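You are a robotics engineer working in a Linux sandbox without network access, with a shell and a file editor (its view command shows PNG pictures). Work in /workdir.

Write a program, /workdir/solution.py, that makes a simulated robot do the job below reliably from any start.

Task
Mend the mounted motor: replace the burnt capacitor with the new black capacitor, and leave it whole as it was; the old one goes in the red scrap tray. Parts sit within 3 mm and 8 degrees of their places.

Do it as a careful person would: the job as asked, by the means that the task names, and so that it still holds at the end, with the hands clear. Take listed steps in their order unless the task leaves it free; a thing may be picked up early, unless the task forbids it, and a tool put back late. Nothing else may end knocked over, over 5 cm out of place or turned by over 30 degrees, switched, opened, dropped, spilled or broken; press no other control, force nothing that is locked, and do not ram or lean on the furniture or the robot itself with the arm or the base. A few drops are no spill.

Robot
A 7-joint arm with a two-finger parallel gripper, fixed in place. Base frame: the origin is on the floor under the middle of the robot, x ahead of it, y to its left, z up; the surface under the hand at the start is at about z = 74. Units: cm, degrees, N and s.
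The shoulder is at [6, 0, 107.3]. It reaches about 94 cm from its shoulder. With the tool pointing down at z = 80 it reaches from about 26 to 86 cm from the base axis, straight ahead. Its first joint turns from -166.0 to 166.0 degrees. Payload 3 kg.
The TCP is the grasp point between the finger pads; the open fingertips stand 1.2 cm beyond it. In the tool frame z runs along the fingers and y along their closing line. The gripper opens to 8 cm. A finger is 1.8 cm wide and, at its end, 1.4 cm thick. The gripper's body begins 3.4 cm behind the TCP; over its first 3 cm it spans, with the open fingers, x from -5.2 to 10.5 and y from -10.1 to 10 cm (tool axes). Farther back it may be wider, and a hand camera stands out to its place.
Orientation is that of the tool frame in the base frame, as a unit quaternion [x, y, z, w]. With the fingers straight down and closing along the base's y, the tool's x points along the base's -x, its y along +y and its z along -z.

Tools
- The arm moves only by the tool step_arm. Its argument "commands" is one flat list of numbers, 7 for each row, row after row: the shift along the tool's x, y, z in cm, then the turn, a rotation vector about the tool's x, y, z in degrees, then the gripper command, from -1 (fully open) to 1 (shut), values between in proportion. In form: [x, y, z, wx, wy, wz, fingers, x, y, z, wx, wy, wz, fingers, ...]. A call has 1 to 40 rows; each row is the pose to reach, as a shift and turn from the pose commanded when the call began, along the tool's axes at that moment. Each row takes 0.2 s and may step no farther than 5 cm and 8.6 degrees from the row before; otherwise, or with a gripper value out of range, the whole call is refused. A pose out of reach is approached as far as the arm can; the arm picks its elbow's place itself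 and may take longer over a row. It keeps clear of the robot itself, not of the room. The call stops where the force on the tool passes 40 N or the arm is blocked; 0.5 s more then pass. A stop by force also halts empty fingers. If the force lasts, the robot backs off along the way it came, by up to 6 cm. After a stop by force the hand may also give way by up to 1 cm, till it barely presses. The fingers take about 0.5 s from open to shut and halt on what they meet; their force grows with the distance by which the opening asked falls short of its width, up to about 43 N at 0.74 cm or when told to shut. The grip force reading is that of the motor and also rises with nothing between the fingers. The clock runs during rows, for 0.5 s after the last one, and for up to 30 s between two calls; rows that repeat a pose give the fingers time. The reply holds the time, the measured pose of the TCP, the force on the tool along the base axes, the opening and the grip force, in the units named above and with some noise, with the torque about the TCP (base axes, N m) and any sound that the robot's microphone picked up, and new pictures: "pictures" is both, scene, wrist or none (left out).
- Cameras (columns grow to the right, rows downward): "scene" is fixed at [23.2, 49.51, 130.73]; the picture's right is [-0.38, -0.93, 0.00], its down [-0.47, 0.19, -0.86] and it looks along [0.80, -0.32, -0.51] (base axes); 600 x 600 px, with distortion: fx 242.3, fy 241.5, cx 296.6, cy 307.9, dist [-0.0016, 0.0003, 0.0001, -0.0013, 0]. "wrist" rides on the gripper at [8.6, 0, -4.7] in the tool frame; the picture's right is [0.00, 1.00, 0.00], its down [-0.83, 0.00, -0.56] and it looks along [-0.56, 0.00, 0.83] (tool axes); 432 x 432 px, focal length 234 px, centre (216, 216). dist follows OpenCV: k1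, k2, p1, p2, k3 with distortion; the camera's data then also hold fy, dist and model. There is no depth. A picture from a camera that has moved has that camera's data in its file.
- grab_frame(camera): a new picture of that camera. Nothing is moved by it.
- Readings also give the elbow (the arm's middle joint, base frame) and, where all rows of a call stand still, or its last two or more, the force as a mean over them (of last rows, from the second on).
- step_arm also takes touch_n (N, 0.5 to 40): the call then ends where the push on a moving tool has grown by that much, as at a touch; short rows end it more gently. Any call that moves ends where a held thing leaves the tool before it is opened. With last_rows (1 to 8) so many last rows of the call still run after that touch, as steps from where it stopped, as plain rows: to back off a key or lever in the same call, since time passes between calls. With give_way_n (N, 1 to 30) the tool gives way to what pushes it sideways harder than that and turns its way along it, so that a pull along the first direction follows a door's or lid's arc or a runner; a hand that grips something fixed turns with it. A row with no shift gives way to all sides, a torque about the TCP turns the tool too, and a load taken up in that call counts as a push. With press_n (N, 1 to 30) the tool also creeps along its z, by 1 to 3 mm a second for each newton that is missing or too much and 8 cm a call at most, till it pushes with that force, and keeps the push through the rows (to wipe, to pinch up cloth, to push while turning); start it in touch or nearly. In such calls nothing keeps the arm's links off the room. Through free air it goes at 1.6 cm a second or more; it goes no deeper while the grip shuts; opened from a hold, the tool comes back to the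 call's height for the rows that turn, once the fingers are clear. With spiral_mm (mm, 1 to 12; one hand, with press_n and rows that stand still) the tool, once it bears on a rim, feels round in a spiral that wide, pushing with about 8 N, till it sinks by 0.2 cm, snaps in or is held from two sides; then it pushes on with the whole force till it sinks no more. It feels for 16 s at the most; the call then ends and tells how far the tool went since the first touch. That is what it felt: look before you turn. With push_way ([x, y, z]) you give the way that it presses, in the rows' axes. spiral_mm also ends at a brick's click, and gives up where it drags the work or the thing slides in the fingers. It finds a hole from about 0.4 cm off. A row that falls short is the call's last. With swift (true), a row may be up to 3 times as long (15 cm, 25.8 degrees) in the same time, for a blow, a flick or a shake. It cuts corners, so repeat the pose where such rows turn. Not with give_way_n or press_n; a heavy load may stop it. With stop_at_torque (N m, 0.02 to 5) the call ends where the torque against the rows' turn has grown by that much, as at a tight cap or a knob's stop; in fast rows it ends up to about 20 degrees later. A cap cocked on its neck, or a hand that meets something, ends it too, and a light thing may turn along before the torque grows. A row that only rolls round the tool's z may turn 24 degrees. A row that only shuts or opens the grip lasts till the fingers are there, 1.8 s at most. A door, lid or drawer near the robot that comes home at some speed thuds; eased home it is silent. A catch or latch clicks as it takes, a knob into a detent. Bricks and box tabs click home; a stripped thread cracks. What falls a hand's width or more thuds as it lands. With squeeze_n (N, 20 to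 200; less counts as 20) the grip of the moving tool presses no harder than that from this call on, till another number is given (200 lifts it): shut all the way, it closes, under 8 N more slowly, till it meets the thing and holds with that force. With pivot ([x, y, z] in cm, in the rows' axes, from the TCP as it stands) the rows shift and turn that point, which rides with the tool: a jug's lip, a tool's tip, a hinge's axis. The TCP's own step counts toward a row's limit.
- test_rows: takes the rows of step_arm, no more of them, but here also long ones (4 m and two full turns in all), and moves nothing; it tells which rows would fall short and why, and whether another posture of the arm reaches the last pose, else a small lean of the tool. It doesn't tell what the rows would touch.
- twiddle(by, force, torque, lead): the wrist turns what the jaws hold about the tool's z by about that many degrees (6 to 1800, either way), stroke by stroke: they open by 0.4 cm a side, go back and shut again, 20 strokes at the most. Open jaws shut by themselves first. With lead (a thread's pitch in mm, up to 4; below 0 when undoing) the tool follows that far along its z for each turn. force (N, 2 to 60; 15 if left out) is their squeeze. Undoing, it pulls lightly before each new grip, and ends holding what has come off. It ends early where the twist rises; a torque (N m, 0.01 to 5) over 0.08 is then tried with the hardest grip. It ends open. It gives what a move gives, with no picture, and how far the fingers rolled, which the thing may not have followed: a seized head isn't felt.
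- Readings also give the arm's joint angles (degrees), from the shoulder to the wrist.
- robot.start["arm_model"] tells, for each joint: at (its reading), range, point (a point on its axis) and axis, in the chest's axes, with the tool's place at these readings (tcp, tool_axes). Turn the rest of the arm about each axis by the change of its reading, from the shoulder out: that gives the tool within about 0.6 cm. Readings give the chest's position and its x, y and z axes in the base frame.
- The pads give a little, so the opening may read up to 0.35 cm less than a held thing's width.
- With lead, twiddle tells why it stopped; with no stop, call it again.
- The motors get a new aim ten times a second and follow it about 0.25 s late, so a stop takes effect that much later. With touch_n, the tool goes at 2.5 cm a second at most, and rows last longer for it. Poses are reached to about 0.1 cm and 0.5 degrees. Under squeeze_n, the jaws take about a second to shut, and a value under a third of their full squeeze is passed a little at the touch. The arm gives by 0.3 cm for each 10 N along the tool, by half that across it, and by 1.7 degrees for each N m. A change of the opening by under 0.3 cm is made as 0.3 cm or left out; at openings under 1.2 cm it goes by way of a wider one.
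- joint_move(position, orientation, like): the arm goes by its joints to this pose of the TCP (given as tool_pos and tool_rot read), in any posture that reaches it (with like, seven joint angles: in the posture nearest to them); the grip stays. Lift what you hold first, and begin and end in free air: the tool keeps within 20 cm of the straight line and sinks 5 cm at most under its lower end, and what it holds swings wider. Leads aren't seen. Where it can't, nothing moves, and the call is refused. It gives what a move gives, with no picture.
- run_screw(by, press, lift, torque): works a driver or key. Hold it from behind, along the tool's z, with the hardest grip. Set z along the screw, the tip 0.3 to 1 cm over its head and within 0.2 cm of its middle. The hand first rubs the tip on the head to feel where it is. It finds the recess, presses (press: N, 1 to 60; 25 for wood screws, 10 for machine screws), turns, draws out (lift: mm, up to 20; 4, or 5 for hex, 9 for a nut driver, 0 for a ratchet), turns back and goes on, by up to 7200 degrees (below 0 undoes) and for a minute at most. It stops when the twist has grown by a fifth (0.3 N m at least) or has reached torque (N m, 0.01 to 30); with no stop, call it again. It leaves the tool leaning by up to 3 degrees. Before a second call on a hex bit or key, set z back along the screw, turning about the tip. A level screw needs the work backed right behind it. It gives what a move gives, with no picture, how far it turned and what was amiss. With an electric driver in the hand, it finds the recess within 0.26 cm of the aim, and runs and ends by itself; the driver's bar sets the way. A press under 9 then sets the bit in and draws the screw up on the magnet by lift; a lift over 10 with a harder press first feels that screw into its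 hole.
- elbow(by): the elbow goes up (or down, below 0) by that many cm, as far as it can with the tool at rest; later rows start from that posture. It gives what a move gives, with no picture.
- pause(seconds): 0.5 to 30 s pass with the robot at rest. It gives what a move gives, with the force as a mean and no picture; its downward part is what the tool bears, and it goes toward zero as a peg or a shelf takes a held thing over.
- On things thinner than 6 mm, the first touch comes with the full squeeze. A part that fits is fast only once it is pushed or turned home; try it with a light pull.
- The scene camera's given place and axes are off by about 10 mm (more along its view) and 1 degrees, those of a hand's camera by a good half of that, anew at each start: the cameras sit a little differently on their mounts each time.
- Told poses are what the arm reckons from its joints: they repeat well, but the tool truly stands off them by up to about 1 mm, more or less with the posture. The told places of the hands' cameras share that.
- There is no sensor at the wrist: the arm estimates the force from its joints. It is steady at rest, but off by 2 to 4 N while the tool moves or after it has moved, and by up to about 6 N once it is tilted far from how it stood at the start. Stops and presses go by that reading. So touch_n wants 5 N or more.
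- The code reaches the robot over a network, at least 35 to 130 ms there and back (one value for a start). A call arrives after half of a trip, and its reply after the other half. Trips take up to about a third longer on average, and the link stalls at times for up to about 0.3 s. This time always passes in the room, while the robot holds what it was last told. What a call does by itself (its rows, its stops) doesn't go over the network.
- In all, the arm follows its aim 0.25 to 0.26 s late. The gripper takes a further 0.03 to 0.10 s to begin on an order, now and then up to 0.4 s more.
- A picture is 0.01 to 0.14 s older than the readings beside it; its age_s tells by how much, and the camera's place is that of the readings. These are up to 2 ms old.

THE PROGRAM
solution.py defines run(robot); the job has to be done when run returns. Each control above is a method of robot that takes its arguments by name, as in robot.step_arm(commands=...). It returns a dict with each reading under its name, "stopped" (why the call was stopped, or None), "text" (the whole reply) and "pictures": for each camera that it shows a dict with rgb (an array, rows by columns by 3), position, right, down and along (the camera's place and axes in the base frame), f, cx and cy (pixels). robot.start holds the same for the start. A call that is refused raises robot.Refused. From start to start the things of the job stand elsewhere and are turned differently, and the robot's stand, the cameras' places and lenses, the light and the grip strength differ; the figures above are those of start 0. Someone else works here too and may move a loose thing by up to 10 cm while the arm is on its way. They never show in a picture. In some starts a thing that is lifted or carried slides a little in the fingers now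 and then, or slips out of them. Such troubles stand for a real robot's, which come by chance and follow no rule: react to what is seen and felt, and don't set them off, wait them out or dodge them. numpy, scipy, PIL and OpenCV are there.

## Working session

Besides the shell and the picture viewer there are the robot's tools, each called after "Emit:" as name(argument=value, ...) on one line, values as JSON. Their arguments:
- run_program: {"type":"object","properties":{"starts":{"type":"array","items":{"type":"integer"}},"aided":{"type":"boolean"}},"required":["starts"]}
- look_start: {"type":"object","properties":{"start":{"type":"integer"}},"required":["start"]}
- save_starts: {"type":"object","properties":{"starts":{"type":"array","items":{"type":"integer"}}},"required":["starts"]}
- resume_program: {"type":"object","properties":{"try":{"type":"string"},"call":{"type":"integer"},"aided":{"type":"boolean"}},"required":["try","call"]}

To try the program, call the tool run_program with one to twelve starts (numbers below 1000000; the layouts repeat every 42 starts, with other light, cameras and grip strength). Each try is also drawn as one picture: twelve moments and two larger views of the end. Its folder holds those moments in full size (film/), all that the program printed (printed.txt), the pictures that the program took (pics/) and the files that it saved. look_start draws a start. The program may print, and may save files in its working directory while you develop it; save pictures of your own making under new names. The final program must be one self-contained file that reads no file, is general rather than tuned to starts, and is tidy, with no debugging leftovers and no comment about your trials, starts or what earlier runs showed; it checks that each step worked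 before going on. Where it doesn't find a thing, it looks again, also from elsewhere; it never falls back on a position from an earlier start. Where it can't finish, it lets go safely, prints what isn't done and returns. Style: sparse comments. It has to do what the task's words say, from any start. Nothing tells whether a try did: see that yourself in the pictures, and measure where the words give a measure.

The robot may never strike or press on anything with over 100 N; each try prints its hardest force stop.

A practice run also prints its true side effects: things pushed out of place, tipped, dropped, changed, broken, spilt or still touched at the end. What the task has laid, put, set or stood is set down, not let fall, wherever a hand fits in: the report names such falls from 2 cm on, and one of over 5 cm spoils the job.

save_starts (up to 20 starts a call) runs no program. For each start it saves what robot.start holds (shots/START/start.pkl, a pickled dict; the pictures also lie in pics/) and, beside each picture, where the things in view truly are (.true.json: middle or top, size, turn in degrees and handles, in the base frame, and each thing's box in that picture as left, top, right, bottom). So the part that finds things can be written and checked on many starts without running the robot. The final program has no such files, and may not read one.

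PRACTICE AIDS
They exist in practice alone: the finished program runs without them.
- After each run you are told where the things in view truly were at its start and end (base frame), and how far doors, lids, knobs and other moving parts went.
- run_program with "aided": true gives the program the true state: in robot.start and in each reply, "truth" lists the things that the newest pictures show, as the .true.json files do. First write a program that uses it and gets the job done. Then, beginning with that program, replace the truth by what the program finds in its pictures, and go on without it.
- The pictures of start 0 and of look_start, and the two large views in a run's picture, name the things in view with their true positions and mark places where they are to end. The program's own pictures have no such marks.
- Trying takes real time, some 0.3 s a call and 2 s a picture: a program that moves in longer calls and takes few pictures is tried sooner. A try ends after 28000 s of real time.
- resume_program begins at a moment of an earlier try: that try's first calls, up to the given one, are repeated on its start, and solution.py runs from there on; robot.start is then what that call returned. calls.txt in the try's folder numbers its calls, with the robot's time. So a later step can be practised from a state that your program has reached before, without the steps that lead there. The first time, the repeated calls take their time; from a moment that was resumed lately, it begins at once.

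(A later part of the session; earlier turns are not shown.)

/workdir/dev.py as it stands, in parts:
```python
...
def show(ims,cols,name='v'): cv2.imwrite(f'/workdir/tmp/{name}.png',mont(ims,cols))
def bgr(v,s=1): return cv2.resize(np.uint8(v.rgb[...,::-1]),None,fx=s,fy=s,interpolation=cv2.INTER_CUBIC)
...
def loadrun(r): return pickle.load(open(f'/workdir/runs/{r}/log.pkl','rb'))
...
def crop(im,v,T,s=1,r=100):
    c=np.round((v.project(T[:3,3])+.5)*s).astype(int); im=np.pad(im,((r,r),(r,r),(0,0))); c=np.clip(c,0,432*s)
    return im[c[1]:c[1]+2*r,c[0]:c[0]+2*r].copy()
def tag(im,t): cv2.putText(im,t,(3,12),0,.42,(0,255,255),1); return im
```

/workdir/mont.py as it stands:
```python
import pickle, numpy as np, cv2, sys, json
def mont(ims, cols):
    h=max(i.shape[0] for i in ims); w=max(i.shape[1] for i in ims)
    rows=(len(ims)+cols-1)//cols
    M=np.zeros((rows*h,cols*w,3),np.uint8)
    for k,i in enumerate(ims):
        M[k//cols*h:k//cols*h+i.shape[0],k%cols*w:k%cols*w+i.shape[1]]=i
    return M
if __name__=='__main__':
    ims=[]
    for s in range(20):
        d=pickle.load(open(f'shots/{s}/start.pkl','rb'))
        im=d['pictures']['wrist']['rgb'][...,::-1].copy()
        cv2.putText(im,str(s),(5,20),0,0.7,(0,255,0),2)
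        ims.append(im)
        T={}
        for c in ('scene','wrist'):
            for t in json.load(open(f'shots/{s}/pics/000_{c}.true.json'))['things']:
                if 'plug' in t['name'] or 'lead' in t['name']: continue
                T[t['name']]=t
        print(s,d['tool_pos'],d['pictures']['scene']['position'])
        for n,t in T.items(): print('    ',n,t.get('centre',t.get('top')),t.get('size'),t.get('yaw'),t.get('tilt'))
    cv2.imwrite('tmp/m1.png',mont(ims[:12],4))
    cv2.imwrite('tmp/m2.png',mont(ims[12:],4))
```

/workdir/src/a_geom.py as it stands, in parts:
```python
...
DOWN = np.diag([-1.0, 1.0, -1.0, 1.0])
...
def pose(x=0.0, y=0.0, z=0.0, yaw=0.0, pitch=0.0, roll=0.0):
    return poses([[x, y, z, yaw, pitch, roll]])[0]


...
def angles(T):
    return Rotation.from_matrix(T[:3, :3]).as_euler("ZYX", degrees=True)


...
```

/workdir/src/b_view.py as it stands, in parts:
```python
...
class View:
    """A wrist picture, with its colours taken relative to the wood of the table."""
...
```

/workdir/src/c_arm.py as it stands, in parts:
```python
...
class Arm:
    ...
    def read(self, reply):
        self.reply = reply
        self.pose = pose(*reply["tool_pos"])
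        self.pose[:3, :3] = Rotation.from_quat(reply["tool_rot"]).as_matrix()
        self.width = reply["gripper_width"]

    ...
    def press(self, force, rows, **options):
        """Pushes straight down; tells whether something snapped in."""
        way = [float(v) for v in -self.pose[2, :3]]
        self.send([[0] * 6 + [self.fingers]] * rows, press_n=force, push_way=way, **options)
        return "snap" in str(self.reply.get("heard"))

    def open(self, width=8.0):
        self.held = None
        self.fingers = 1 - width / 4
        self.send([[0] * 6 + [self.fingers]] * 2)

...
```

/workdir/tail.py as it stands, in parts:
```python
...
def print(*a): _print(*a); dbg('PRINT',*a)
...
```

```bash
cd /workdir && cat src/f_job.py tail.py build.sh sl.sh
```

```text
# Looks at the bench: x, y, distance, yaw and pitch.
SURVEY = [(0, -4, 31, 0, 0), (-10, 15, 28, 0, 10), (0, 0, 24, -55, 0), (-2, -6, 20, 0, 25), (2, -6, 24, 55, 0), (-12, -22, 28, 0, 10)]
AREAS = [(-6, -10), (-10, 8), (6, 12), (8, -14), (-18, -10), (-8, -26), (-6, 22)]
FOUND = 0.55


def sits_at(part, place, reach, tilt):
    """Whether a part is at a place, either way round."""
    return any(far < reach and turn < tilt for far, turn in (gap(part.pose, place @ pose(yaw=yaw)) for yaw in (0, 180)))


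class Job:
    def __init__(self, robot):
        self.robot, self.arm = robot, Arm(robot)
        self.mount, self.bench, self.room = np.eye(4), None, None
        self.new, self.old, self.cover, self.tray = self.parts = make_parts()
        self.load, self.grasp = None, None

    def seat(self, part):
        return self.bench @ pose(z=part.seat)

    def known(self, but=None):
        boxes = bench_boxes(self.bench)
        for part in self.parts:
            if part is not but and part.pose is not None:
                boxes.update(part.boxes(part.pose))
        if self.arm.held and but not in (None, self.load):
            boxes.update(self.load.boxes(self.arm.pose @ inv(self.grasp)))
        return boxes

    def view(self):
        view = View(self.robot.grab_frame(camera="wrist")["pictures"]["wrist"], self.arm.width, self.mount)
        if self.room and not self.arm.held:
            self.room.note(view)
        return view

    def body(self):
        """Points on the hand and on what it holds."""
        points = hand_points(self.arm.width)
        return np.float32(np.r_[points, apply(inv(self.grasp), self.load.points)]) if self.arm.held else points

    def travel(self, T):
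        """Goes to T, or to the height of travel over it; what is held is kept low."""
        heights = self.room.heights(self.known().values(), 0.8)
        lowest = TABLE_Z + (3 if self.arm.held else 9)
        self.arm.move(*self.room.route(heights, self.arm.pose, T, self.body(), lowest), step=2.5 if self.arm.held else 4)
        if not self.arm.held and lean_of(T) < 20:
            self.arm.raise_elbow()

    def look_at(self, spot, distance, turn=0):
        T = looking(spot, distance, bearing(pose(*spot)) + turn, 12)
        spare = self.room.spare(self.room.heights(self.known().values(), 1.0), T[None], self.body())[0]
        T = raised(T, max(0, 1.5 - spare, TABLE_Z + 10 - T[2, 3]))
        if self.arm.reaches(T):
            self.travel(T)
        return self.view()

    def sight_bench(self):
        """Sweeps high over the table; yields each likely pose of the bench."""
        height, ahead = max(self.arm.pose[2, 3], TABLE_Z + 31), bearing(self.arm.pose)
        for turn in (None, 0, 35, -35, 70, -70):
            if turn is not None:
                self.arm.move(pose(*SHOULDER, 0, np.clip(ahead + turn, -80, 80)) @ hand(42, 0, height))
            score, bench = find_plate([self.view()])
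            for _ in range(2):
                if score > 0.15 and (turn is None or score < 0.5):
                    T = looking(apply(bench, [2, 0, 0]), 42, bearing(bench), 0)
                    self.arm.move(raised(T, height - T[2, 3]))
                    score, bench = find_plate([self.view()])
                    turn = 0
            if score > 0.42:
                yield bench
                self.arm.move(raised(self.arm.pose, height - self.arm.pose[2, 3]))

    def survey(self):
        for bench in self.sight_bench():
            views = []
            for x, y, distance, yaw, pitch in SURVEY:
                self.arm.move(bench @ looking([x, y, 0], distance, yaw, pitch))
                views.append(self.view())
                if len(views) == 1:
                    score, bench = best_of([find_plate(views), (0.35, bench)])
                    if score <= 0.35:
                        break
            else:
                mount, bench, fitting = calibrate(views, bench)
                if fitting >= 60:
                    break
        else:
            raise Setback("the motor was not found")
        self.mount, self.bench, self.room = mount, bench, Room(bench)
        for view in views:
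            view.mount = mount
            self.room.note(view)
        self.cover.pose, self.old.pose = self.seat(self.cover), self.seat(self.old)
        for part in (self.tray, self.new):
            score, part.pose = search(part, views, self.known(), self.spots(bench[:3, 3], 40))
            if score < 1.5 * FOUND:
                self.locate(part, bench[:3, 3] if part.pose is None else part.pose[:3, 3])

    def spots(self, middle, reach):
        spots = apply(self.bench, grid(np.arange(-28, 21, 0.7), np.arange(-40, 32, 0.7), [0]))
        return spots[norm(spots[:, :2] - middle[:2], axis=1) < reach]

    def seek(self, part, spot, reach, distance):
        spot = np.array([*spot[:2], TABLE_Z + 1])
        views = [self.look_at(spot, distance, turn) for turn in (-55, 0, 55)]
        hints = [self.seat(part), self.bench @ BLOCK][:bool(part.seat) + bool(part.pins)]
        known = self.known(part)
        hints = [place for place in hints if norm(place[:2, 3] - spot[:2]) < reach and not self.taken(part, place)]
        return search(part, views, known, self.spots(spot, reach), hints)

    def taken(self, part, place):
        twin = self.old if part is self.new else self.new
        return bool(part.pins) and twin.pose is not None and gap(twin.pose, place)[0] < 1.5

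    def locate(self, part, near):
        """Looks for a part from three sides, first near where it was and then all over the bench."""
        part.pose = None
        for spot in [near] + [apply(self.bench, [x, y, 0]) for x, y in AREAS]:
            score, place = self.seek(part, spot, 14, 22)
            if score > 0.6 * FOUND and (score < 1.3 * FOUND or norm(place[:2, 3] - spot[:2]) > 6):
                score, place = self.seek(part, place[:3, 3], 4, 3 * part.half.max() + 11)
            if score > FOUND:
                part.pose = place
                return
        raise Setback(f"the {part.name} was not found")

    def check(self, part, view, least=FOUND):
        """Whether a view shows a part where it is thought to be; corrects that pose, or forgets it."""
        evidence = [Evidence(view, part, part.pose[:3, 3], self.known(part))]
        score, place = track(evidence, part.pose, [[0.4, 0.4, 0, 5, 0, 0]])
        far, turn = gap(place, part.pose)
        if score < least or far > 0.5 * part.half.max() or turn > 12:
            part.pose = None
        elif not sits_at(part, self.seat(part), 0.01, 0.1):
            part.pose = place
        return part.pose is not None

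    def measure(self, view):
        """Corrects the grasp for how the part has slid or turned between the pads."""
        place = view.tool @ inv(self.grasp)
        evidence = [Evidence(view, self.load, place[:3, 3], self.known())]
        score, place = track(evidence, place, [[0.4, 0, 0.4, 0, 0, 0], [0.5, 0, 0.5, 0, 10, 0]], view.tool)
        if score > 0.8 * FOUND:
            self.grasp = inv(place) @ view.tool

    def planner(self, part):
        return Planner(self.arm, self.room, self.bench, self.tray.pose, part, list(self.known(part).values()))

    def take(self, part, aim):
        arm = self.arm
        for _ in range(3):
            planned = part.pose
            plugged = sits_at(part, self.seat(part), 0.7, 8) or sits_at(part, self.bench @ BLOCK, 0.7, 15)
            tool, grasp, width, opening = self.planner(part).choose_pick(aim, 3 + lean_of(planned) if plugged else 60)
            over = apply(planned, part.corners)[:, 2].max() + 1.25 - tool[2, 3]
            self.travel(raised(tool, over + 4))
            arm.open(opening)
            for height in (over + 4, over + 0.8):
                arm.move(raised(part.pose @ inv(planned) @ tool, height), step=2.5)
                if not self.check(part, self.view()):
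                    raise Setback(f"the {part.name} is not where it was")
                if not sits_at(part, planned, 0.35, 5):
                    break
            else:
                break
        tool = part.pose @ inv(planned) @ tool
        part.pose = part.left = None
        if not arm.feel(tool, 0.3):
            raise Setback(f"the fingers met something on their way to the {part.name}")
        arm.settle(tool)
        arm.shut(width)
        self.load, self.grasp = part, grasp @ inv(tool) @ arm.pose
        self.grasp[:3, :3] = grasp[:3, :3]
        arm.move(raised(arm.pose, 1.5), step=0.3 if plugged else 0.7)

    def put(self, part, aim):
        arm, planner = self.arm, self.planner(part)
        for _ in range(3):
            planned = self.grasp
            kind, place = planner.choose_place(aim, planned, arm.held)
            self.travel(place @ planned)
            view = self.view()
            self.measure(view)
            if kind == "tray" and not self.check(self.tray, view, 0.5 * FOUND):
                raise Setback("the tray is not where it was")
            far, turn = gap(planned, self.grasp)
            if far < 0.3 and turn < 3:
                break
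        entry = {"seat": 1.3 if part.pins else 1.85, "block": 1.3}.get(kind, 0.8)
        if not arm.feel(raised(place @ self.grasp, entry), 0.3):
            raise Setback(f"the {part.name} met something on its way down")
        if kind in ("seat", "block"):
            self.measure(self.view())
            arm.settle(raised(place @ self.grasp, entry))
        if kind == "seat":
            kind = "home" if arm.press(28, 3, spiral_mm=3) else kind
        elif not arm.feel(raised(place @ self.grasp, -0.7), 1.1, 0.2) and kind == "block":
            arm.press(10, 3, spiral_mm=4)
        if (arm.pose @ inv(self.grasp))[2, 3] > place[2, 3] + (0.55 if kind != "table" else 1.0) and kind != "home":
            raise Setback(f"the {part.name} did not go down into its place")
        arm.open(arm.held + RELEASE)
        part.left, part.pose = kind, levelled(part, place)
        self.withdraw()
        if gap(part.pose, place)[1] > 12:
            part.pose = None
        elif kind != "table":
            arm.open()
            self.travel(hand(*place[:2, 3], TABLE_Z + 10, angles(self.bench)[0]))
            self.check(part, self.view())

    def withdraw(self):
        """Lifts the empty hand straight out from among the things."""
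        self.arm.move(raised(self.arm.pose, max(TABLE_Z + 10 - self.arm.pose[2, 3], 0)), step=2.5)

    def press_home(self, part):
        arm = self.arm
        top = self.seat(part) @ hand(z=part.half[2] + 1.2)
        self.travel(raised(top, 6))
        arm.open(1.5)
        arm.move(raised(top, 1.5), step=2.5)
        arm.feel(raised(top, -0.3), 1.0)
        home = arm.press(32, 10) or arm.pose[2, 3] < top[2, 3] + 0.12
        self.withdraw()
        arm.open()
        part.left, part.pose = "home" if home else None, self.seat(part)
        return self.check(part, self.view()) and home

    def arrived(self, part, aim):
        if aim == "seat":
            return sits_at(part, self.seat(part), 0.6, 5) and (part.left == "home" or self.press_home(part))
        if aim == "block":
            return sits_at(part, self.bench @ BLOCK, 0.6, 15)
        if aim == "tray":
            return (abs((inv(self.tray.pose) @ part.pose)[:3, 3]) < self.tray.half - 0.5).all()
        return part.left == "park" and part.pose[2, 2] > 0.98

    def bring(self, part, aim):
        """Moves a part, by as many steps and fresh tries as it takes, until it is seen to be at its aim."""
        for _ in range(16):
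            try:
                if self.tray.pose is None:
                    self.locate(self.tray, self.arm.pose[:3, 3])
                if not self.arm.held:
                    if part.pose is None:
                        self.locate(part, self.arm.pose[:3, 3])
                    if self.arrived(part, aim):
                        return
                    if part.pose is None:
                        continue
                    self.take(part, aim)
                self.put(part, aim)
            except Setback as setback:
                print(f"Trying again: {setback}.")
                self.recover()
        raise Setback(f"the {part.name} could not be brought to its place")

    def recover(self):
        arm = self.arm
        try:
            if arm.held:
                arm.move(raised(arm.pose, 1.5), step=0.7)
                return
            if arm.fingers == 1 and arm.width > 0.5:
                arm.open(min(arm.width + RELEASE, 8))
            self.withdraw()
            arm.open()
        except Setback:
            arm.raise_elbow()

    def scrap(self):
        self.check(self.tray, self.look_at(self.tray.pose[:3, 3], 24))
        self.bring(self.old, "tray")

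    def inspect(self):
        self.check(self.old, self.look_at(self.old.pose[:3, 3], 20), 0.5 * FOUND)
        self.bring(self.old, "tray")
        self.travel(self.bench @ hand(z=10))
        self.check(self.cover, self.view())
        self.bring(self.cover, "seat")

    def leave(self):
        """Sets down what is still held, and takes the hand clear."""
        arm = self.arm
        if arm.held:
            with suppress(Setback):
                self.put(self.load, None)
        if arm.held:
            with suppress(Setback):
                arm.feel(raised(arm.pose, TABLE_Z - arm.pose[2, 3]), 99)
                arm.open(arm.held + RELEASE)
        with suppress(Setback):
            arm.move(raised(arm.pose, max(TABLE_Z + 20 - arm.pose[2, 3], 0)))


def run(robot):
    job = Job(robot)
    steps = [("find the motor, the tray and the new capacitor", job.survey),
             ("stand the new capacitor in the block", lambda: job.bring(job.new, "block")),
             ("take the cover off", lambda: job.bring(job.cover, "park")),
             ("put the burnt capacitor in the tray", job.scrap),
             ("plug the new capacitor in", lambda: job.bring(job.new, "seat")),
             ("put the cover back", lambda: job.bring(job.cover, "seat")),
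             ("look the work over", job.inspect)]
    report = "The motor is mended and the burnt capacitor is in the tray."
    for done, (_, step) in enumerate(steps):
        try:
            step()
        except (Setback, robot.Refused) as trouble:
            report = f"Stopped, because {trouble}. Not done: {'; '.join(name for name, _ in steps[done:])}."
            break
    job.leave()
    print(report)


# ---- development only ----
import pickle, time, traceback
_LOG=open('log.txt','w'); _VIEWS=[]; _TR={}; _S=dict(job=None,n=0)
_print=print
def dbg(*a):
    j=_S['job']; _LOG.write(f"{j.arm.reply['t']:6.1f} "+' '.join(map(str,a))+'\n'); _LOG.flush()
def print(*a): _print(*a); dbg('PRINT',*a)
def _p(T):
    j=_S['job']
    if T is None: return 'None'
    if j.bench is not None: T=inv(j.bench)@T
    return '(%.2f %.2f %.2f|%.1f %.1f %.1f)'%(*T[:3,3],*angles(T))
def _pp(T):
    j=_S['job']
    if T is None: return 'None'
    T=inv(j.bench)@T
    return '(%.2f %.2f %.2f|yaw %.1f tilt %.1f roll %.1f)'%(*T[:3,3],np.degrees(np.arctan2(-T[0,1],T[1,1])),np.degrees(np.arccos(np.clip(T[2,2],-1,1))),np.degrees(np.arcsin(T[2,1])))
_N={'new capacitor':'new black capacitor','burnt capacitor':'burnt capacitor','cover':'grey capacitor cover','tray':'scrap tray'}
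def _err(part,T):
    t=_TR.get(_N[part.name])
    if T is None or t is None or t['_n']!=len(_VIEWS)-1 and t['_n']<len(_VIEWS)-3: return ''
    c=apply(T,[0,0,-part.pins/2]); d=inv(_S['job'].bench)[:3,:3]@(c-t.get('centre',t.get('top')))
    return 'ERR %.2f %.2f %.2f tilt %.1f'%(*d,np.degrees(np.arccos(np.clip(T[2,2],-1,1)))-t.get('tilt',0))
def _wrap(owner,name,after):
    f=getattr(owner,name) if not isinstance(owner,dict) else owner[name]
    def g(*a,**k):
        t0=time.process_time(); r=f(*a,**k); after(r,time.process_time()-t0,*a,**k); return r
    if isinstance(owner,dict): owner[name]=g
    else: setattr(owner,name,g)
def _view(self):
    o=self.robot.grab_frame(camera='wrist')
    for t in o.get('truth',[]): _TR[t['name']]=dict(t,_n=len(_VIEWS))
    view=View(o['pictures']['wrist'],self.arm.width,self.mount)
    if self.room and not self.arm.held: self.room.note(view)
    _VIEWS.append(dict(name=sys._getframe(1).f_code.co_name,pic=o['pictures']['wrist'],w=self.arm.width,t=self.arm.reply['t'],truth={k:v for k,v in _TR.items() if k in _N.values()},poses={p.name:p.pose for p in self.parts},grasp=self.grasp if self.arm.held else None))
    return view
import sys
Job.view=_view
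_G=globals()
_wrap(_G,'find_plate',lambda r,t,v: dbg('plate %.2f'%r[0],_p(r[1]),'v',len(_VIEWS)-1))
_wrap(_G,'calibrate',lambda r,t,*a: dbg('calib',_p(r[0]),_p(r[1]),r[2],[ (k,v['centre'],v['yaw']) for k,v in _TR.items() if 'cover' in k]))
_wrap(_G,'search',lambda r,t,part,*a: dbg('search',part.name,'%.2f'%r[0],_pp(r[1]),_err(part,r[1]),'v',len(_VIEWS)-1,'cpu %.1f'%t))
_wrap(_G,'track',lambda r,t,e,*a: dbg('  track',e[0].part.name,'%.2f'%r[0],_pp(r[1]),'d %.2f %.1f'%gap(r[1],a[0]),_err(e[0].part,r[1]),'v',len(_VIEWS)-1))
_wrap(Planner,'choose_pick',lambda r,t,s,aim,*a: dbg('PICK',s.part.name,aim,'hand',_p(r[0]@DOWN),'off',np.round(r[1][:3,3],2),'w',r[2],r[3],'refused',len(s.refused),'cpu %.1f'%t))
_wrap(Planner,'choose_place',lambda r,t,s,aim,g,w: dbg('PLACE',s.part.name,r[0],_pp(r[1]),'hand',_p(r[1]@g@DOWN),'cpu %.1f'%t))
def _st(a): return _p(a.pose@DOWN),a.reply['ft_force'],(a.reply['stopped'] or '')[15:75],a.reply.get('heard') or ''
_wrap(Arm,'feel',lambda r,t,a,T,*x: dbg('  feel',r,'left %.2f'%gap(a.pose,T)[0],*_st(a)))
_wrap(Arm,'press',lambda r,t,a,*x,**k: dbg('  press',x,k,r,*_st(a)))
_wrap(Arm,'shut',lambda r,t,a,w: dbg('  shut',a.width,a.reply['joint angles']))
_wrap(Job,'travel',lambda r,t,j,T: j.arm.held and dbg('  carried',_p(j.arm.pose@DOWN),'bottom %.1f'%(j.load.bottom(j.arm.pose@inv(j.grasp))-TABLE_Z)))
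def _sent(r,t,a,rows,**k):
    if r and 'touch_n' not in k and 'press_n' not in k: dbg('  STOP',r[:150],*_st(a))
    elif a.reply.get('heard') and 'press_n' not in k: dbg('  heard',a.reply['heard'])
_wrap(Arm,'send',_sent)
_init=Job.__init__
def _i(self,robot): _init(self,robot); _S['job']=self
Job.__init__=_i
_run=run
def run(robot):
    try: _run(robot)
    except Exception: dbg('CRASH',traceback.format_exc()); raise
    finally:
        j=_S['job']; dbg('END cpu %.0f'%time.process_time())
        pickle.dump(dict(B=j.bench,mount=j.mount,log=_VIEWS,bare=j.room and np.packbits(j.room.bare)),open('log.pkl','wb'))
#!/bin/bash
# build.sh [final | extra.py]
cd /workdir
python - "$@" <<'P'
import glob,sys
s='\n\n'.join(open(f).read() for f in sorted(glob.glob('src/*.py')))
if sys.argv[1:]!=['final']:
    s+=''.join(open(f).read() for f in sys.argv[1:])+open('tail.py').read()
compile(s,'s','exec'); open('solution.py','w').write(s); print(len(s.splitlines()),'lines')
P
#!/bin/bash
# short log: only the notable lines
for d in "$@"; do echo "== $d"; grep -E "calib|search|PICK|PLACE|PRINT|STOP|press|CRASH|END|feel False|Error|line " runs/$d/log.txt | sed -E 's/ cpu [0-9.]+$//; s/ refused 0//; s/: it sank and bears again.*the c//; s/capacitor/c/g' | cut -c1-${W:-150}; done
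```

```bash
cd /workdir && ls runs | tail -15; ./sl.sh 015_start0 015_start1 015_start4; cat dev.py
```

```text
013_start4
013_start6
014_start8
015_start0
015_start1
015_start10
015_start11
015_start14
015_start17
015_start19
015_start22
015_start26
015_start4
015_start6
015_start7
== 015_start0
  17.0 calib (0.11 0.15 0.61|0.1 -0.0 -0.3) (60.79 33.97 74.05|-0.1 0.0 0.0) 130 [('grey c cover', [60.7, 34.0, 77.2], -90.0)]
  17.0 search tray 1.51 (3.59 14.07 1.45|yaw 100.9 tilt 0.0 roll 0.0) ERR 0.01 -0.06 1.10 tilt 0.0 v 7
  17.0 search new c 2.09 (6.76 -16.92 0.95|yaw 0.2 tilt 90.0 roll 0.0) ERR 0.06 -0.06 0.00 tilt -0.0 v 7
  17.0 PICK new c block hand (6.76 -16.92 1.57|0.2 0.0 0.0) off [0.62 0.   0.  ] w 3.8 5.6
  47.8 PLACE new c table (-15.00 -12.00 0.95|yaw 180.0 tilt 90.0 roll 0.0) hand (-15.04 -12.02 1.56|180.0 0.0 0.0)
  61.4 PICK new c block hand (-14.40 -12.00 1.57|-0.0 52.0 -0.0) off [0.62 0.   0.6 ] w 3.8 5.6
  81.3 PLACE new c block (-3.00 -12.50 2.60|yaw 180.0 tilt 0.0 roll 0.0) hand (-3.64 -12.57 3.14|-0.0 -38.0 0.0)
  99.2 PICK cover park hand (0.00 0.00 4.09|-0.0 0.0 0.0) off [0.   0.   0.94] w 5.6 7.3999999999999995
 112.4 PLACE cover park (-9.50 3.00 2.30|yaw -0.0 tilt 0.0 roll 0.0) hand (-9.50 2.99 3.30|-0.0 0.0 0.0)
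 129.4 PICK burnt c tray hand (0.00 0.00 4.33|-0.0 0.0 0.0) off [0.   0.   0.93] w 3.8 5.6
 144.7 PLACE burnt c tray (3.69 14.02 2.58|yaw 11.1 tilt 24.0 roll 0.0) hand (3.31 13.94 3.47|11.1 -24.0 0.0)
 164.6 search burnt c 0.64 (2.91 13.87 1.35|yaw 10.8 tilt 90.0 roll 0.0) ERR 0.07 -0.08 0.00 tilt 0.0 v 26
 182.8 search burnt c 0.56 (2.92 13.89 1.35|yaw 10.2 tilt 90.0 roll 0.0) ERR 0.08 -0.06 0.00 tilt 0.0 v 29
 182.8 PICK new c seat hand (-2.95 -12.53 3.53|0.1 0.0 0.0) off [0.   0.   0.93] w 3.8 5.6
 206.6 PLACE new c seat (0.00 0.00 3.40|yaw 180.0 tilt 0.0 roll 0.0) hand (0.01 0.02 4.26|-0.0 0.0 0.0)
 223.6   press (28, 3) {'spiral_mm': 3} False (-0.09 0.09 4.63|0.1 -0.1 -1.4) [0.6, -0.3, -0.3] 3 
 235.2 PRINT Trying again: a move was refused (32 is not a number from 1 to 30).
 243.6 PRINT Trying again: a move was refused (32 is not a number from 1 to 30).
 252.1 PRINT Trying again: a move was refused (32 is not a number from 1 to 30).
 260.7 PRINT Trying again: a move was refused (32 is not a number from 1 to 30).
 269.5 PRINT Trying again: a move was refused (32 is not a number from 1 to 30).
 278.0 PRINT Trying again: a move was refused (32 is not a number from 1 to 30).
 286.5 PRINT Trying again: a move was refused (32 is not a number from 1 to 30).
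 295.0 PRINT Trying again: a move was refused (32 is not a number from 1 to 30).
 303.8 PRINT Trying again: a move was refused (32 is not a number from 1 to 30).
 312.4 PRINT Trying again: a move was refused (32 is not a number from 1 to 30).
 321.1 PRINT Trying again: a move was refused (32 is not a number from 1 to 30).
 329.7 PRINT Trying again: a move was refused (32 is not a number from 1 to 30).
 338.3 PRINT Trying again: a move was refused (32 is not a number from 1 to 30).
 347.0 PRINT Trying again: a move was refused (32 is not a number from 1 to 30).
 355.6 PRINT Trying again: a move was refused (32 is not a number from 1 to 30).
 359.8 PRINT Stopped, because the new c could not be brought to its place. Not done: plug the new c in; put the cover back; look the work over.
 359.8 END
== 015_start1
  15.9 calib (-0.14 0.22 0.49|-0.4 -0.4 -0.0) (60.82 28.99 74.09|-0.1 0.0 0.0) 132 [('grey c cover', [60.7, 29.0, 77.2], -90.0)]
  15.9 search tray 1.42 (-13.14 9.27 1.41|yaw 110.5 tilt 0.0 roll 0.0) ERR 0.10 0.18 1.10 tilt 0.0 v 7
  15.9 search new c 2.14 (9.72 -19.96 0.91|yaw 147.9 tilt 90.0 roll 0.0) ERR 0.12 -0.06 0.00 tilt 0.0 v 7
  15.9 PICK new c block hand (9.21 -19.65 1.53|-32.1 -0.0 -0.0) off [ 0.62  0.   -0.6 ] w 3.8 5.6
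  44.1 PLACE new c table (-15.00 -12.00 0.91|yaw 180.0 tilt 90.0 roll 0.0) hand (-15.62 -12.01 1.49|-0.0 -0.0 -0.0)
  54.3 PICK new c block hand (-14.40 -12.00 1.53|-0.0 52.0 -0.0) off [0.62 0.   0.6 ] w 3.8 5.6
  66.4 PLACE new c block (-3.00 -12.50 2.60|yaw 180.0 tilt 0.0 roll 0.0) hand (-3.63 -12.53 3.17|-0.0 -38.0 -0.0)
  70.2 PLACE new c table (-15.00 -12.00 0.91|yaw 180.0 tilt 90.0 roll 0.0) hand (-14.34 -12.03 2.84|-0.0 52.0 -0.0)
  81.5 PICK new c block hand (-14.40 -12.00 1.53|-0.0 52.0 -0.0) off [0.62 0.   0.6 ] w 3.8 5.6
  95.3 PLACE new c block (-3.00 -12.50 2.60|yaw 180.0 tilt 0.0 roll 0.0) hand (-3.69 -12.54 3.21|-0.0 -38.0 -0.0)
 112.4 PICK cover park hand (0.00 0.00 4.09|-0.0 0.0 0.0) off [0.   0.   0.94] w 5.6 7.3999999999999995
 128.5 PLACE cover park (-2.00 10.50 2.26|yaw -0.0 tilt 0.0 roll 0.0) hand (-2.01 10.52 3.17|-0.0 0.0 0.0)
 145.3 PICK burnt c tray hand (0.00 0.00 4.33|-0.0 0.0 0.0) off [0.   0.   0.93] w 3.8 5.6
 161.0 PLACE burnt c tray (-13.23 9.30 2.55|yaw -8.8 tilt 24.0 roll 0.0) hand (-12.93 9.28 3.38|-8.8 24.0 0.0)
 179.1 search burnt c 0.64 (-11.74 9.09 1.58|yaw -9.5 tilt 91.0 roll -1.8) ERR 0.94 -0.17 0.28 tilt 1.0 v 30
 196.4 search burnt c 0.72 (-11.71 9.09 1.60|yaw 171.2 tilt 89.4 roll 1.1) ERR 0.08 -0.03 0.28 tilt -0.6 v 33
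 196.4 PICK new c seat hand (-3.01 -12.62 3.53|-0.9 0.0 0.0) off [0.   0.   0.93] w 3.8 5.6
 218.9 PLACE new c seat (0.00 0.00 3.40|yaw 180.0 tilt 0.0 roll 0.0) hand (-0.04 -0.02 4.31|-0.0 0.0 0.0)
 236.2   press (28, 3) {'spiral_mm': 3} False (-0.07 0.17 4.70|0.3 0.0 -1.9) [0.2, 0.1, -1.1] 3 
 247.2 PRINT Trying again: a move was refused (32 is not a number from 1 to 30).
 255.3 PRINT Trying again: a move was refused (32 is not a number from 1 to 30).
 263.5 PRINT Trying again: a move was refused (32 is not a number from 1 to 30).
 271.7 PRINT Trying again: a move was refused (32 is not a number from 1 to 30).
 280.0 PRINT Trying again: a move was refused (32 is not a number from 1 to 30).
 288.2 PRINT Trying again: a move was refused (32 is not a number from 1 to 30).
 296.5 PRINT Trying again: a move was refused (32 is not a number from 1 to 30).
 304.7 PRINT Trying again: a move was refused (32 is not a number from 1 to 30).
 312.9 PRINT Trying again: a move was refused (32 is not a number from 1 to 30).
 321.2 PRINT Trying again: a move was refused (32 is not a number from 1 to 30).
 329.4 PRINT Trying again: a move was refused (32 is not a number from 1 to 30).
 337.5 PRINT Trying again: a move was refused (32 is not a number from 1 to 30).
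 345.7 PRINT Trying again: a move was refused (32 is not a number from 1 to 30).
 353.9 PRINT Trying again: a move was refused (32 is not a number from 1 to 30).
 362.4 PRINT Trying again: a move was refused (32 is not a number from 1 to 30).
 366.6 PRINT Stopped, because the new c could not be brought to its place. Not done: plug the new c in; put the cover back; look the work over.
 366.6 END
== 015_start4
   6.0 PRINT Stopped, because the arm did not arrive: None. Not done: find the motor, the tray and the new c; stand the new c in the block; take the c
   6.0 END
import sys; sys.path.insert(0,"/workdir")
import pickle,glob,json,sys,time,os
import numpy as np
from mont import mont
for f in sorted(glob.glob('/workdir/src/*.py')): exec(compile(open(f).read(),f,'exec'))
np.set_printoptions(suppress=True,linewidth=170,precision=3)
def truthB(s):
    th={}
    for c in ('scene','wrist'):
        for t in json.load(open(f'/workdir/shots/{s}/pics/000_{c}.true.json'))['things']: th[t['name']]=t
    c=th['grey capacitor cover']; return pose(c['centre'][0],c['centre'][1],74,c['yaw']+90),th
def toolpose(d):
    T=pose(*d['tool_pos']); T[:3,:3]=Rotation.from_quat(d['tool_rot']).as_matrix(); return T
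def show(ims,cols,name='v'): cv2.imwrite(f'/workdir/tmp/{name}.png',mont(ims,cols))
def bgr(v,s=1): return cv2.resize(np.uint8(v.rgb[...,::-1]),None,fx=s,fy=s,interpolation=cv2.INTER_CUBIC)
def dots(im,uv,s=1,col=(0,255,0),r=1):
    for q in np.reshape(uv,(-1,2)):
        if np.all(abs(q)<3000): cv2.circle(im,tuple(np.round((q+.5)*s-.5).astype(int).tolist()),r,col,-1) if r else im.__setitem__(tuple(np.clip(np.round((q[::-1]+.5)*s-.5).astype(int),0,len(im)-1)),col)
    return im
RUNS=['012_start8']+[f'013_start{k}' for k in (19,4,11,22,17,6,26,14,10,1)]
def loadrun(r): return pickle.load(open(f'/workdir/runs/{r}/log.pkl','rb'))
def gimg(x,lo=0,hi=1): return cv2.cvtColor(np.uint8(np.clip((x-lo)/(hi-lo),0,1)*255),cv2.COLOR_GRAY2BGR)
def wire(im,v,part,T,s=1,col=(0,255,0)):
    e=part.edges; eye=apply(inv(T),v.camera[:3,3]); a=((eye-e[:,:3])*e[:,6:9]).sum(1)>0; b=((eye-e[:,:3])*e[:,9:]).sum(1)>0
    dots(im,v.project(apply(T,e[(a^b)|(a&b&(e[:,11]!=0)),:3])),s,col,0)
    return dots(im,v.project(apply(T,[[0,.9,-part.half[2]-part.pins],[0,-.9,-part.half[2]-part.pins]])),s,(0,0,255),1)
def crop(im,v,T,s=1,r=100):
    c=np.round((v.project(T[:3,3])+.5)*s).astype(int); im=np.pad(im,((r,r),(r,r),(0,0))); c=np.clip(c,0,432*s)
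    return im[c[1]:c[1]+2*r,c[0]:c[0]+2*r].copy()
def tag(im,t): cv2.putText(im,t,(3,12),0,.42,(0,255,255),1); return im
```

```bash
cd /workdir && ls runs/015_start0; grep -A14 "PICK new capacitor seat" runs/015_start0/log.txt | cut -c1-200; echo; grep -A14 "PICK new capacitor seat" runs/015_start1/log.txt | cut -c1-200; for s in 7 10 11 14 17; do grep " press" runs/015_start$s/log.txt | cut -c1-200; done; cat runs/015_start4/calls.txt | cut -c1-250; cat runs/015_start4/log.txt
```

```text
calls.txt
film
film.png
log.pkl
log.txt
pics
printed.txt
solution.py
 182.8 PICK new capacitor seat hand (-2.95 -12.53 3.53|0.1 0.0 0.0) off [0.   0.   0.93] w 3.8 5.6 refused 0 cpu 0.1
 196.0   track new capacitor 2.30 (-2.92 -12.54 2.60|yaw -180.0 tilt 0.0 roll 0.0) d 0.03 0.1 ERR 0.04 -0.06 0.10 tilt 0.0 v 30
 197.6   track new capacitor 2.26 (-2.96 -12.55 2.60|yaw 179.4 tilt 0.0 roll 0.0) d 0.04 0.6 ERR 0.01 -0.07 0.10 tilt 0.0 v 31
 200.3   feel True left 0.06 (-2.92 -12.52 3.51|-0.6 -0.0 -0.3) [0.3, 0.9, 0.2]  
 204.8   shut 3.8 [19.3, 32.2, 2.8, 123.2, -2.5, 24.8, 24.7]
 206.6 PLACE new capacitor seat (0.00 0.00 3.40|yaw 180.0 tilt 0.0 roll 0.0) hand (0.01 0.02 4.26|-0.0 0.0 0.0) cpu 0.0
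 209.3   carried (0.06 0.02 6.22|-0.1 -0.1 0.1) bottom 3.0
 209.3   track new capacitor 1.41 (0.22 0.02 5.31|yaw 179.8 tilt 0.9 roll -0.0) d 0.11 0.3 ERR 0.22 -0.10 0.01 tilt 0.9 v 32
 211.0   feel True left 0.04 (-0.06 0.03 5.57|-0.2 1.4 -0.2) [0.8, -0.9, -0.9]  
 211.0   track new capacitor 1.54 (0.05 0.01 4.65|yaw 179.8 tilt 0.0 roll 0.2) d 0.00 0.0 ERR 0.14 -0.11 -0.05 tilt -1.0 v 33
 223.6   press (28, 3) {'spiral_mm': 3} False (-0.09 0.09 4.63|0.1 -0.1 -1.4) [0.6, -0.3, -0.3] 3: it sank and bears again, or is held from two sides; the c 
 228.9   track new capacitor 1.30 (0.21 0.10 3.40|yaw -178.5 tilt 0.0 roll 0.0) d 0.23 1.5 ERR 0.30 -0.03 -0.30 tilt -1.0 v 34
 235.2   feel True left 0.72 (0.04 0.06 6.52|-0.2 0.3 -0.1) [-0.8, 0.1, 0.9] 5: the force on the tool changed by as much as was asked; th 
 235.2 PRINT Trying again: a move was refused (32 is not a number from 1 to 30).
 243.6   feel True left 0.74 (0.02 -0.01 6.54|-0.2 -0.1 -0.2) [-0.8, -0.8, 0.7] 5: the force on the tool changed by as much as was asked; th 

 196.4 PICK new capacitor seat hand (-3.01 -12.62 3.53|-0.9 0.0 0.0) off [0.   0.   0.93] w 3.8 5.6 refused 0 cpu 0.1
 209.7   track new capacitor 2.26 (-2.99 -12.61 2.60|yaw 179.0 tilt 0.0 roll 0.0) d 0.02 0.1 ERR 0.11 -0.02 0.14 tilt 0.0 v 34
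 211.3   track new capacitor 2.44 (-2.97 -12.61 2.60|yaw 179.1 tilt 0.0 roll 0.0) d 0.02 0.1 ERR 0.13 -0.02 0.14 tilt 0.0 v 35
 213.8   feel True left 0.07 (-3.04 -12.64 3.52|-0.7 0.0 0.0) [-0.2, -1.1, 0.5]  
 217.1   shut 3.81 [16.1, 30.2, 1.3, 127.0, -1.7, 22.9, 19.9]
 218.9 PLACE new capacitor seat (0.00 0.00 3.40|yaw 180.0 tilt 0.0 roll 0.0) hand (-0.04 -0.02 4.31|-0.0 0.0 0.0) cpu 0.0
 221.5   carried (-0.13 0.01 6.16|0.3 -0.2 -0.3) bottom 2.9
 221.5   track new capacitor 1.76 (-0.14 -0.03 5.32|yaw -179.8 tilt 1.3 roll 0.3) d 0.10 0.7 ERR 0.09 -0.05 0.16 tilt 0.3 v 36
 223.2   feel True left 0.06 (0.10 -0.02 5.53|-0.1 1.5 0.3) [-1.4, -1.3, 0.4]  
 223.2   track new capacitor 1.80 (0.07 -0.06 4.74|yaw 179.9 tilt 0.0 roll -0.4) d 0.00 0.0 ERR 0.09 0.03 0.17 tilt -1.0 v 37
 236.2   press (28, 3) {'spiral_mm': 3} False (-0.07 0.17 4.70|0.3 0.0 -1.9) [0.2, 0.1, -1.1] 3: it sank and bears again, or is held from two sides; the c 
 241.2   track new capacitor 1.27 (0.24 0.17 3.40|yaw -177.4 tilt 0.0 roll 0.0) d 0.29 2.6 ERR 0.36 0.06 -0.26 tilt -2.0 v 38
 247.2   feel True left 0.81 (0.04 -0.05 6.60|-0.1 0.0 0.1) [-0.4, 0.4, 0.3] 5: the force on the tool changed by as much as was asked; th 
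 247.2 PRINT Trying again: a move was refused (32 is not a number from 1 to 30).
 255.3   feel True left 0.77 (0.07 0.02 6.56|-0.1 0.2 -0.0) [-0.8, -2.1, 1.4] 5: the force on the tool changed by as much as was asked; th 
 297.2   press (28, 3) {'spiral_mm': 3} True (-0.13 -0.00 4.33|0.4 -0.5 1.4) [0.4, -0.4, -1.4] 3: it sank and bears again, or is held from two sides; the c snap
 368.4   press (28, 3) {'spiral_mm': 3} True (0.01 0.07 3.95|-0.2 -0.3 0.2) [1.8, -0.2, -1.8] 3: it sank and bears again, or is held from two sides; the c snap
 189.9   press (28, 3) {'spiral_mm': 3} True (0.01 -0.00 4.32|0.1 0.2 0.0) [1.7, 2.3, 1.1] 3: it sank and bears again, or is held from two sides; the c snap
 264.9   press (28, 3) {'spiral_mm': 3} True (-0.04 -0.02 4.12|0.5 0.1 0.1) [0.4, 0.5, 2.8] 3: it sank and bears again, or is held from two sides; the c snap
 183.3   press (28, 3) {'spiral_mm': 3} True (-0.06 0.02 4.19|0.1 0.3 -0.7) [-0.6, -0.4, 1.4] 3: it sank and bears again, or is held from two sides; the c snap
 220.2   press (28, 3) {'spiral_mm': 3} True (0.05 0.04 4.00|-0.2 -0.5 0.1) [-1.1, -1.6, 1.9] 3: it sank and bears again, or is held from two sides; the c snap
 202.8   press (28, 3) {'spiral_mm': 3} True (0.08 0.04 4.30|0.0 1.3 0.1) [-2.0, 1.0, 2.7] 3: it sank and bears again, or is held from two sides; the c snap
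 281.7   press (28, 3) {'spiral_mm': 3} True (-0.00 0.02 4.12|-0.2 -0.8 0.3) [2.5, 1.6, 1.1] 3: it sank and bears again, or is held from two sides; the c snap
 236.7   press (28, 3) {'spiral_mm': 3} True (0.10 0.01 4.37|0.1 1.7 0.0) [0.1, 0.0, 1.4] 3: it sank and bears again, or is held from two sides; the c snap
 270.2   press (28, 3) {'spiral_mm': 3} True (-0.00 -0.01 4.06|-0.5 -0.1 -0.2) [1.8, -0.6, 0.2] 3: it sank and bears again, or is held from two sides; the c snap
1 0.1 s grab_frame
2 1.6 s step_arm
3 1.7 s grab_frame
4 5.0 s step_arm
5 6.0 s step_arm
   0.0 plate 0.12 (61.00 -18.00 74.00|-3.1 0.0 0.0) v 0
   1.6 plate 0.32 (79.00 -59.00 74.00|-23.9 0.0 0.0) v 1
   6.0 PRINT Stopped, because the arm did not arrive: None. Not done: find the motor, the tray and the new capacitor; stand the new capacitor in the block; take the cover off; put the burnt capacitor in the tray; plug the new capacitor in; put the cover back; look the work over.
   6.0 END cpu 1
```

```bash
cd /workdir && grep -n "spiral" runs/015_start0/calls.txt runs/015_start1/calls.txt runs/015_start7/calls.txt | cut -c1-500; cat tmp/showlog.py
```

```text
import sys,pickle,cv2,numpy as np
sys.path.insert(0,'/workdir')
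from mont import mont
d=pickle.load(open(sys.argv[1]+'/log.pkl','rb'))
names=sys.argv[3:]
ims=[]
for i,e in enumerate(d['log']):
    if names and e['name'] not in names: continue
    im=e['pic']['rgb'][...,::-1].copy(); cv2.putText(im,f"{i} {e['name']}",(5,16),0,.55,(0,255,0),1); ims.append(im)
cv2.imwrite('/workdir/tmp/v.png',mont(ims,int(sys.argv[2])))
```

```bash
cd /workdir && awk '$2>209 && $2<237' runs/015_start0/calls.txt; awk '$2>221 && $2<248' runs/015_start1/calls.txt; cat runs/015_start0/printed.txt | head; ls; ls runs
```

```text
142 209.3 s step_arm
143 209.4 s grab_frame
144 211.0 s step_arm
145 211.1 s grab_frame
146 212.4 s step_arm
147 213.5 s step_arm
148 214.5 s step_arm
149 223.6 s step_arm
150 224.8 s step_arm
151 226.2 s step_arm
152 227.4 s step_arm
153 228.9 s step_arm
154 229.0 s grab_frame
155 230.8 s step_arm
156 232.2 s step_arm
157 233.5 s step_arm
158 235.2 s step_arm
159 236.5 s step_arm
167 221.5 s step_arm
168 221.6 s grab_frame
169 223.2 s step_arm
170 223.2 s grab_frame
171 224.6 s step_arm
172 225.5 s step_arm
173 236.2 s step_arm
174 237.2 s step_arm
175 238.6 s step_arm
176 239.7 s step_arm
177 241.2 s step_arm
178 241.2 s grab_frame
179 243.0 s step_arm
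180 244.3 s step_arm
181 245.5 s step_arm
182 247.2 s step_arm
Trying again: a move was refused (32 is not a number from 1 to 30).
Trying again: a move was refused (32 is not a number from 1 to 30).
Trying again: a move was refused (32 is not a number from 1 to 30).
Trying again: a move was refused (32 is not a number from 1 to 30).
Trying again: a move was refused (32 is not a number from 1 to 30).
Trying again: a move was refused (32 is not a number from 1 to 30).
Trying again: a move was refused (32 is not a number from 1 to 30).
Trying again: a move was refused (32 is not a number from 1 to 30).
Trying again: a move was refused (32 is not a number from 1 to 30).
Trying again: a move was refused (32 is not a number from 1 to 30).
build.sh
dev.py
geo.py
lib0.py
mont.py
pics
runs
shots
sl.sh
solution.py
src
start0
tail.py
tmp
up.py
002_start1
004_start0
005_start0
006_start0
007_start0
008_start0
009_start0
010_start0
011_start0
012_start19
012_start8
013_start1
013_start10
013_start11
013_start14
013_start17
013_start19
013_start22
013_start26
013_start4
013_start6
014_start8
015_start0
015_start1
015_start10
015_start11
015_start14
015_start17
015_start19
015_start22
015_start26
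015_start4
015_start6
015_start7
```

```bash
cd /workdir && cat > tmp/s1.py <<'E'
import sys; sys.argv=['x']
exec(open('/workdir/dev.py').read())
ims=[]
for r,ks in (('015_start0',(32,33,34,35)),('015_start1',(36,37,38,39))):
    d=loadrun(r)
    for k in ks:
        if k<len(d['log']):
            e=d['log'][k]; v=View(e['pic'],e['w'],d['mount']); ims.append(tag(crop(bgr(v,2),v,d['B']@pose(z=3),2,200),f'{r} {k}'))
            print(r,k,e['truth'].get('new black capacitor'))
show(ims,4)
E
python tmp/s1.py
```

```text
015_start0 32 {'name': 'new black capacitor', 'centre': [60.8, 34.1, 78.9], 'size': [3.8, 2.0, 3.9], 'yaw': 90.0, 'tilt': 0, 'foot_top_z': [77.0, 80.9], '_n': 32}
015_start0 33 {'name': 'new black capacitor', 'centre': [60.7, 34.1, 78.3], 'size': [3.8, 2.0, 3.9], 'yaw': 90.0, 'tilt': 1, 'foot_top_z': [76.3, 80.2], '_n': 33}
015_start0 34 {'name': 'new black capacitor', 'centre': [60.7, 34.1, 77.3], 'size': [3.8, 2.0, 3.9], 'yaw': 90.0, 'tilt': 1, 'foot_top_z': [75.3, 79.3], '_n': 34}
015_start1 36 {'name': 'new black capacitor', 'centre': [60.6, 29.0, 78.8], 'size': [3.8, 2.0, 3.9], 'yaw': 90.0, 'tilt': 1, 'foot_top_z': [76.8, 80.8], '_n': 36}
015_start1 37 {'name': 'new black capacitor', 'centre': [60.8, 28.9, 78.2], 'size': [3.8, 2.0, 3.9], 'yaw': 90.0, 'tilt': 1, 'foot_top_z': [76.2, 80.2], '_n': 37}
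015_start1 38 {'name': 'new black capacitor', 'centre': [60.7, 29.1, 77.3], 'size': [3.8, 2.0, 3.9], 'yaw': 90.0, 'tilt': 2, 'foot_top_z': [75.3, 79.4], '_n': 38}
```

View /workdir/tmp/v.png

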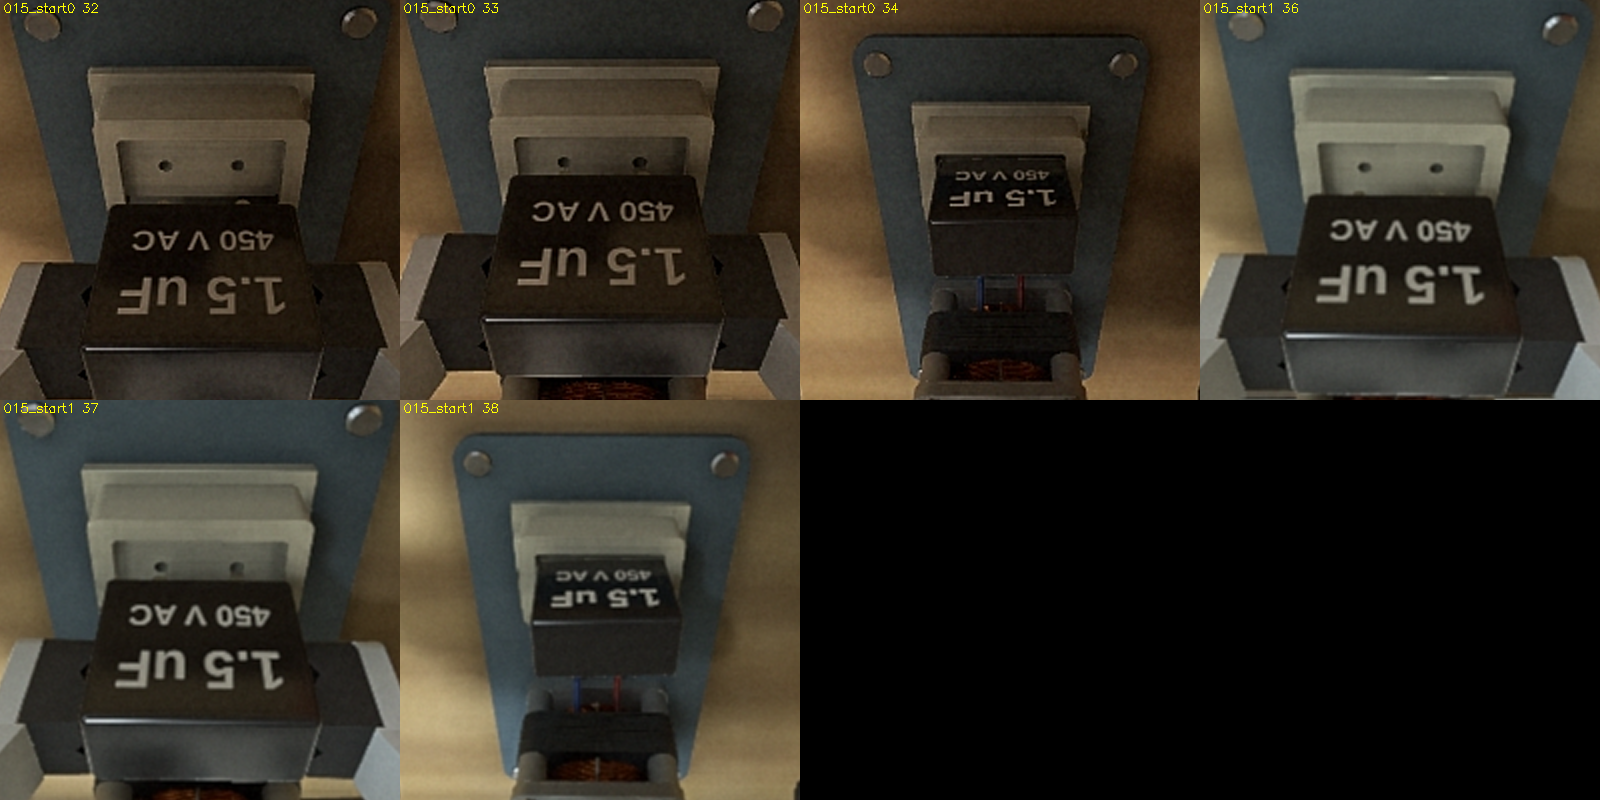

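```bash
cd /workdir && cat src/a_geom.py src/c_arm.py > solution.py && cat >> solution.py <<'E'
def run(robot):
    a=Arm(robot); a.fingers=1.0
    def st(n): print(n,a.reply['t'],a.reply['tool_pos'],np.round(angles(a.pose@DOWN),1),a.reply['ft_force'],a.reply.get('torque'),a.reply.get('heard'),(a.reply['stopped'] or '')[:250])
    st('start')
    for k in range(3):
        r=a.press(28,3,spiral_mm=2); st('press')
        if r: break
E
```

```text
(no output)
```

Emit:
resume_program(try="015_start0", call=149)

```text
start 0: the program ran to its end; ended at 233 s after 1 calls; force stops 0; side effects: new capacitor is still touched; picture: runs/016_start0/film.png
truly, at the start (base frame, cm): new black capacitor middle [67.9, 17.1, 75.0], turned -90.0 degrees; grey capacitor cover middle [60.7, 34.0, 77.2], turned -90.0 degrees; scrap tray top [64.4, 48.1, 74.4], turned -79.0 degrees; green plug middle [54.3, 10.1, 74.6], turned 90.0 degrees; brown plug middle [54.3, 5.9, 74.6], turned 90.0 degrees; yellow plug middle [54.3, 1.7, 74.6], turned 90.0 degrees; blue plug middle [54.3, -2.5, 74.6], turned 90.0 degrees; green lead middle [66.2, 10.1, 74.3]; brown lead middle [66.2, 5.9, 74.3]; yellow lead middle [66.2, 1.6, 74.3]; blue lead middle [66.2, -2.5, 74.3]; green plug middle [78.1, 10.1, 74.6], turned 90.0 degrees
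truly, at the end (base frame, cm): new black capacitor middle [60.7, 34.1, 77.0], turned 90.0 degrees; grey capacitor cover middle [51.3, 37.0, 76.3], turned -90.0 degrees; burnt capacitor middle [64.1, 48.0, 75.4], turned -80.0 degrees; scrap tray top [64.4, 48.1, 74.4], turned -79.0 degrees; red scrap tray middle [64.4, 48.1, 75.5], turned -79.0 degrees; green lead middle [66.2, 10.1, 74.3]; green plug middle [54.3, 10.1, 74.6], turned 90.0 degrees; brown lead middle [66.2, 5.9, 74.3]; brown plug middle [54.3, 5.9, 74.6], turned 90.0 degrees; leaflet middle [89.5, 49.1, 87.3], turned -100.0 degrees; yellow lead middle [66.2, 1.6, 74.3]; yellow plug middle [54.3, 1.7, 74.6], turned 90.0 degrees; blue lead middle [66.2, -2.5, 74.3]; blue plug middle [54.3, -2.5, 74.6], turned 90.0 degrees
start 223.6 [60.7, 34.07, 78.68] [ 0.  -0.1 -1.4] [0.6, -0.3, -0.3] [0.21, 0.13, 0.01] None stopped in row 3: it sank and bears again, or is held from two sides; the commanded pose is now the measured one
press 233.3 [60.76, 34.04, 78.34] [ 0.1  0.9 -1.1] [0.4, -2.5, 1.2] [0.18, 0.02, 0.02] snap stopped in row 3: it sank and bears again, or is held from two sides; the commanded pose is now the measured one
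```

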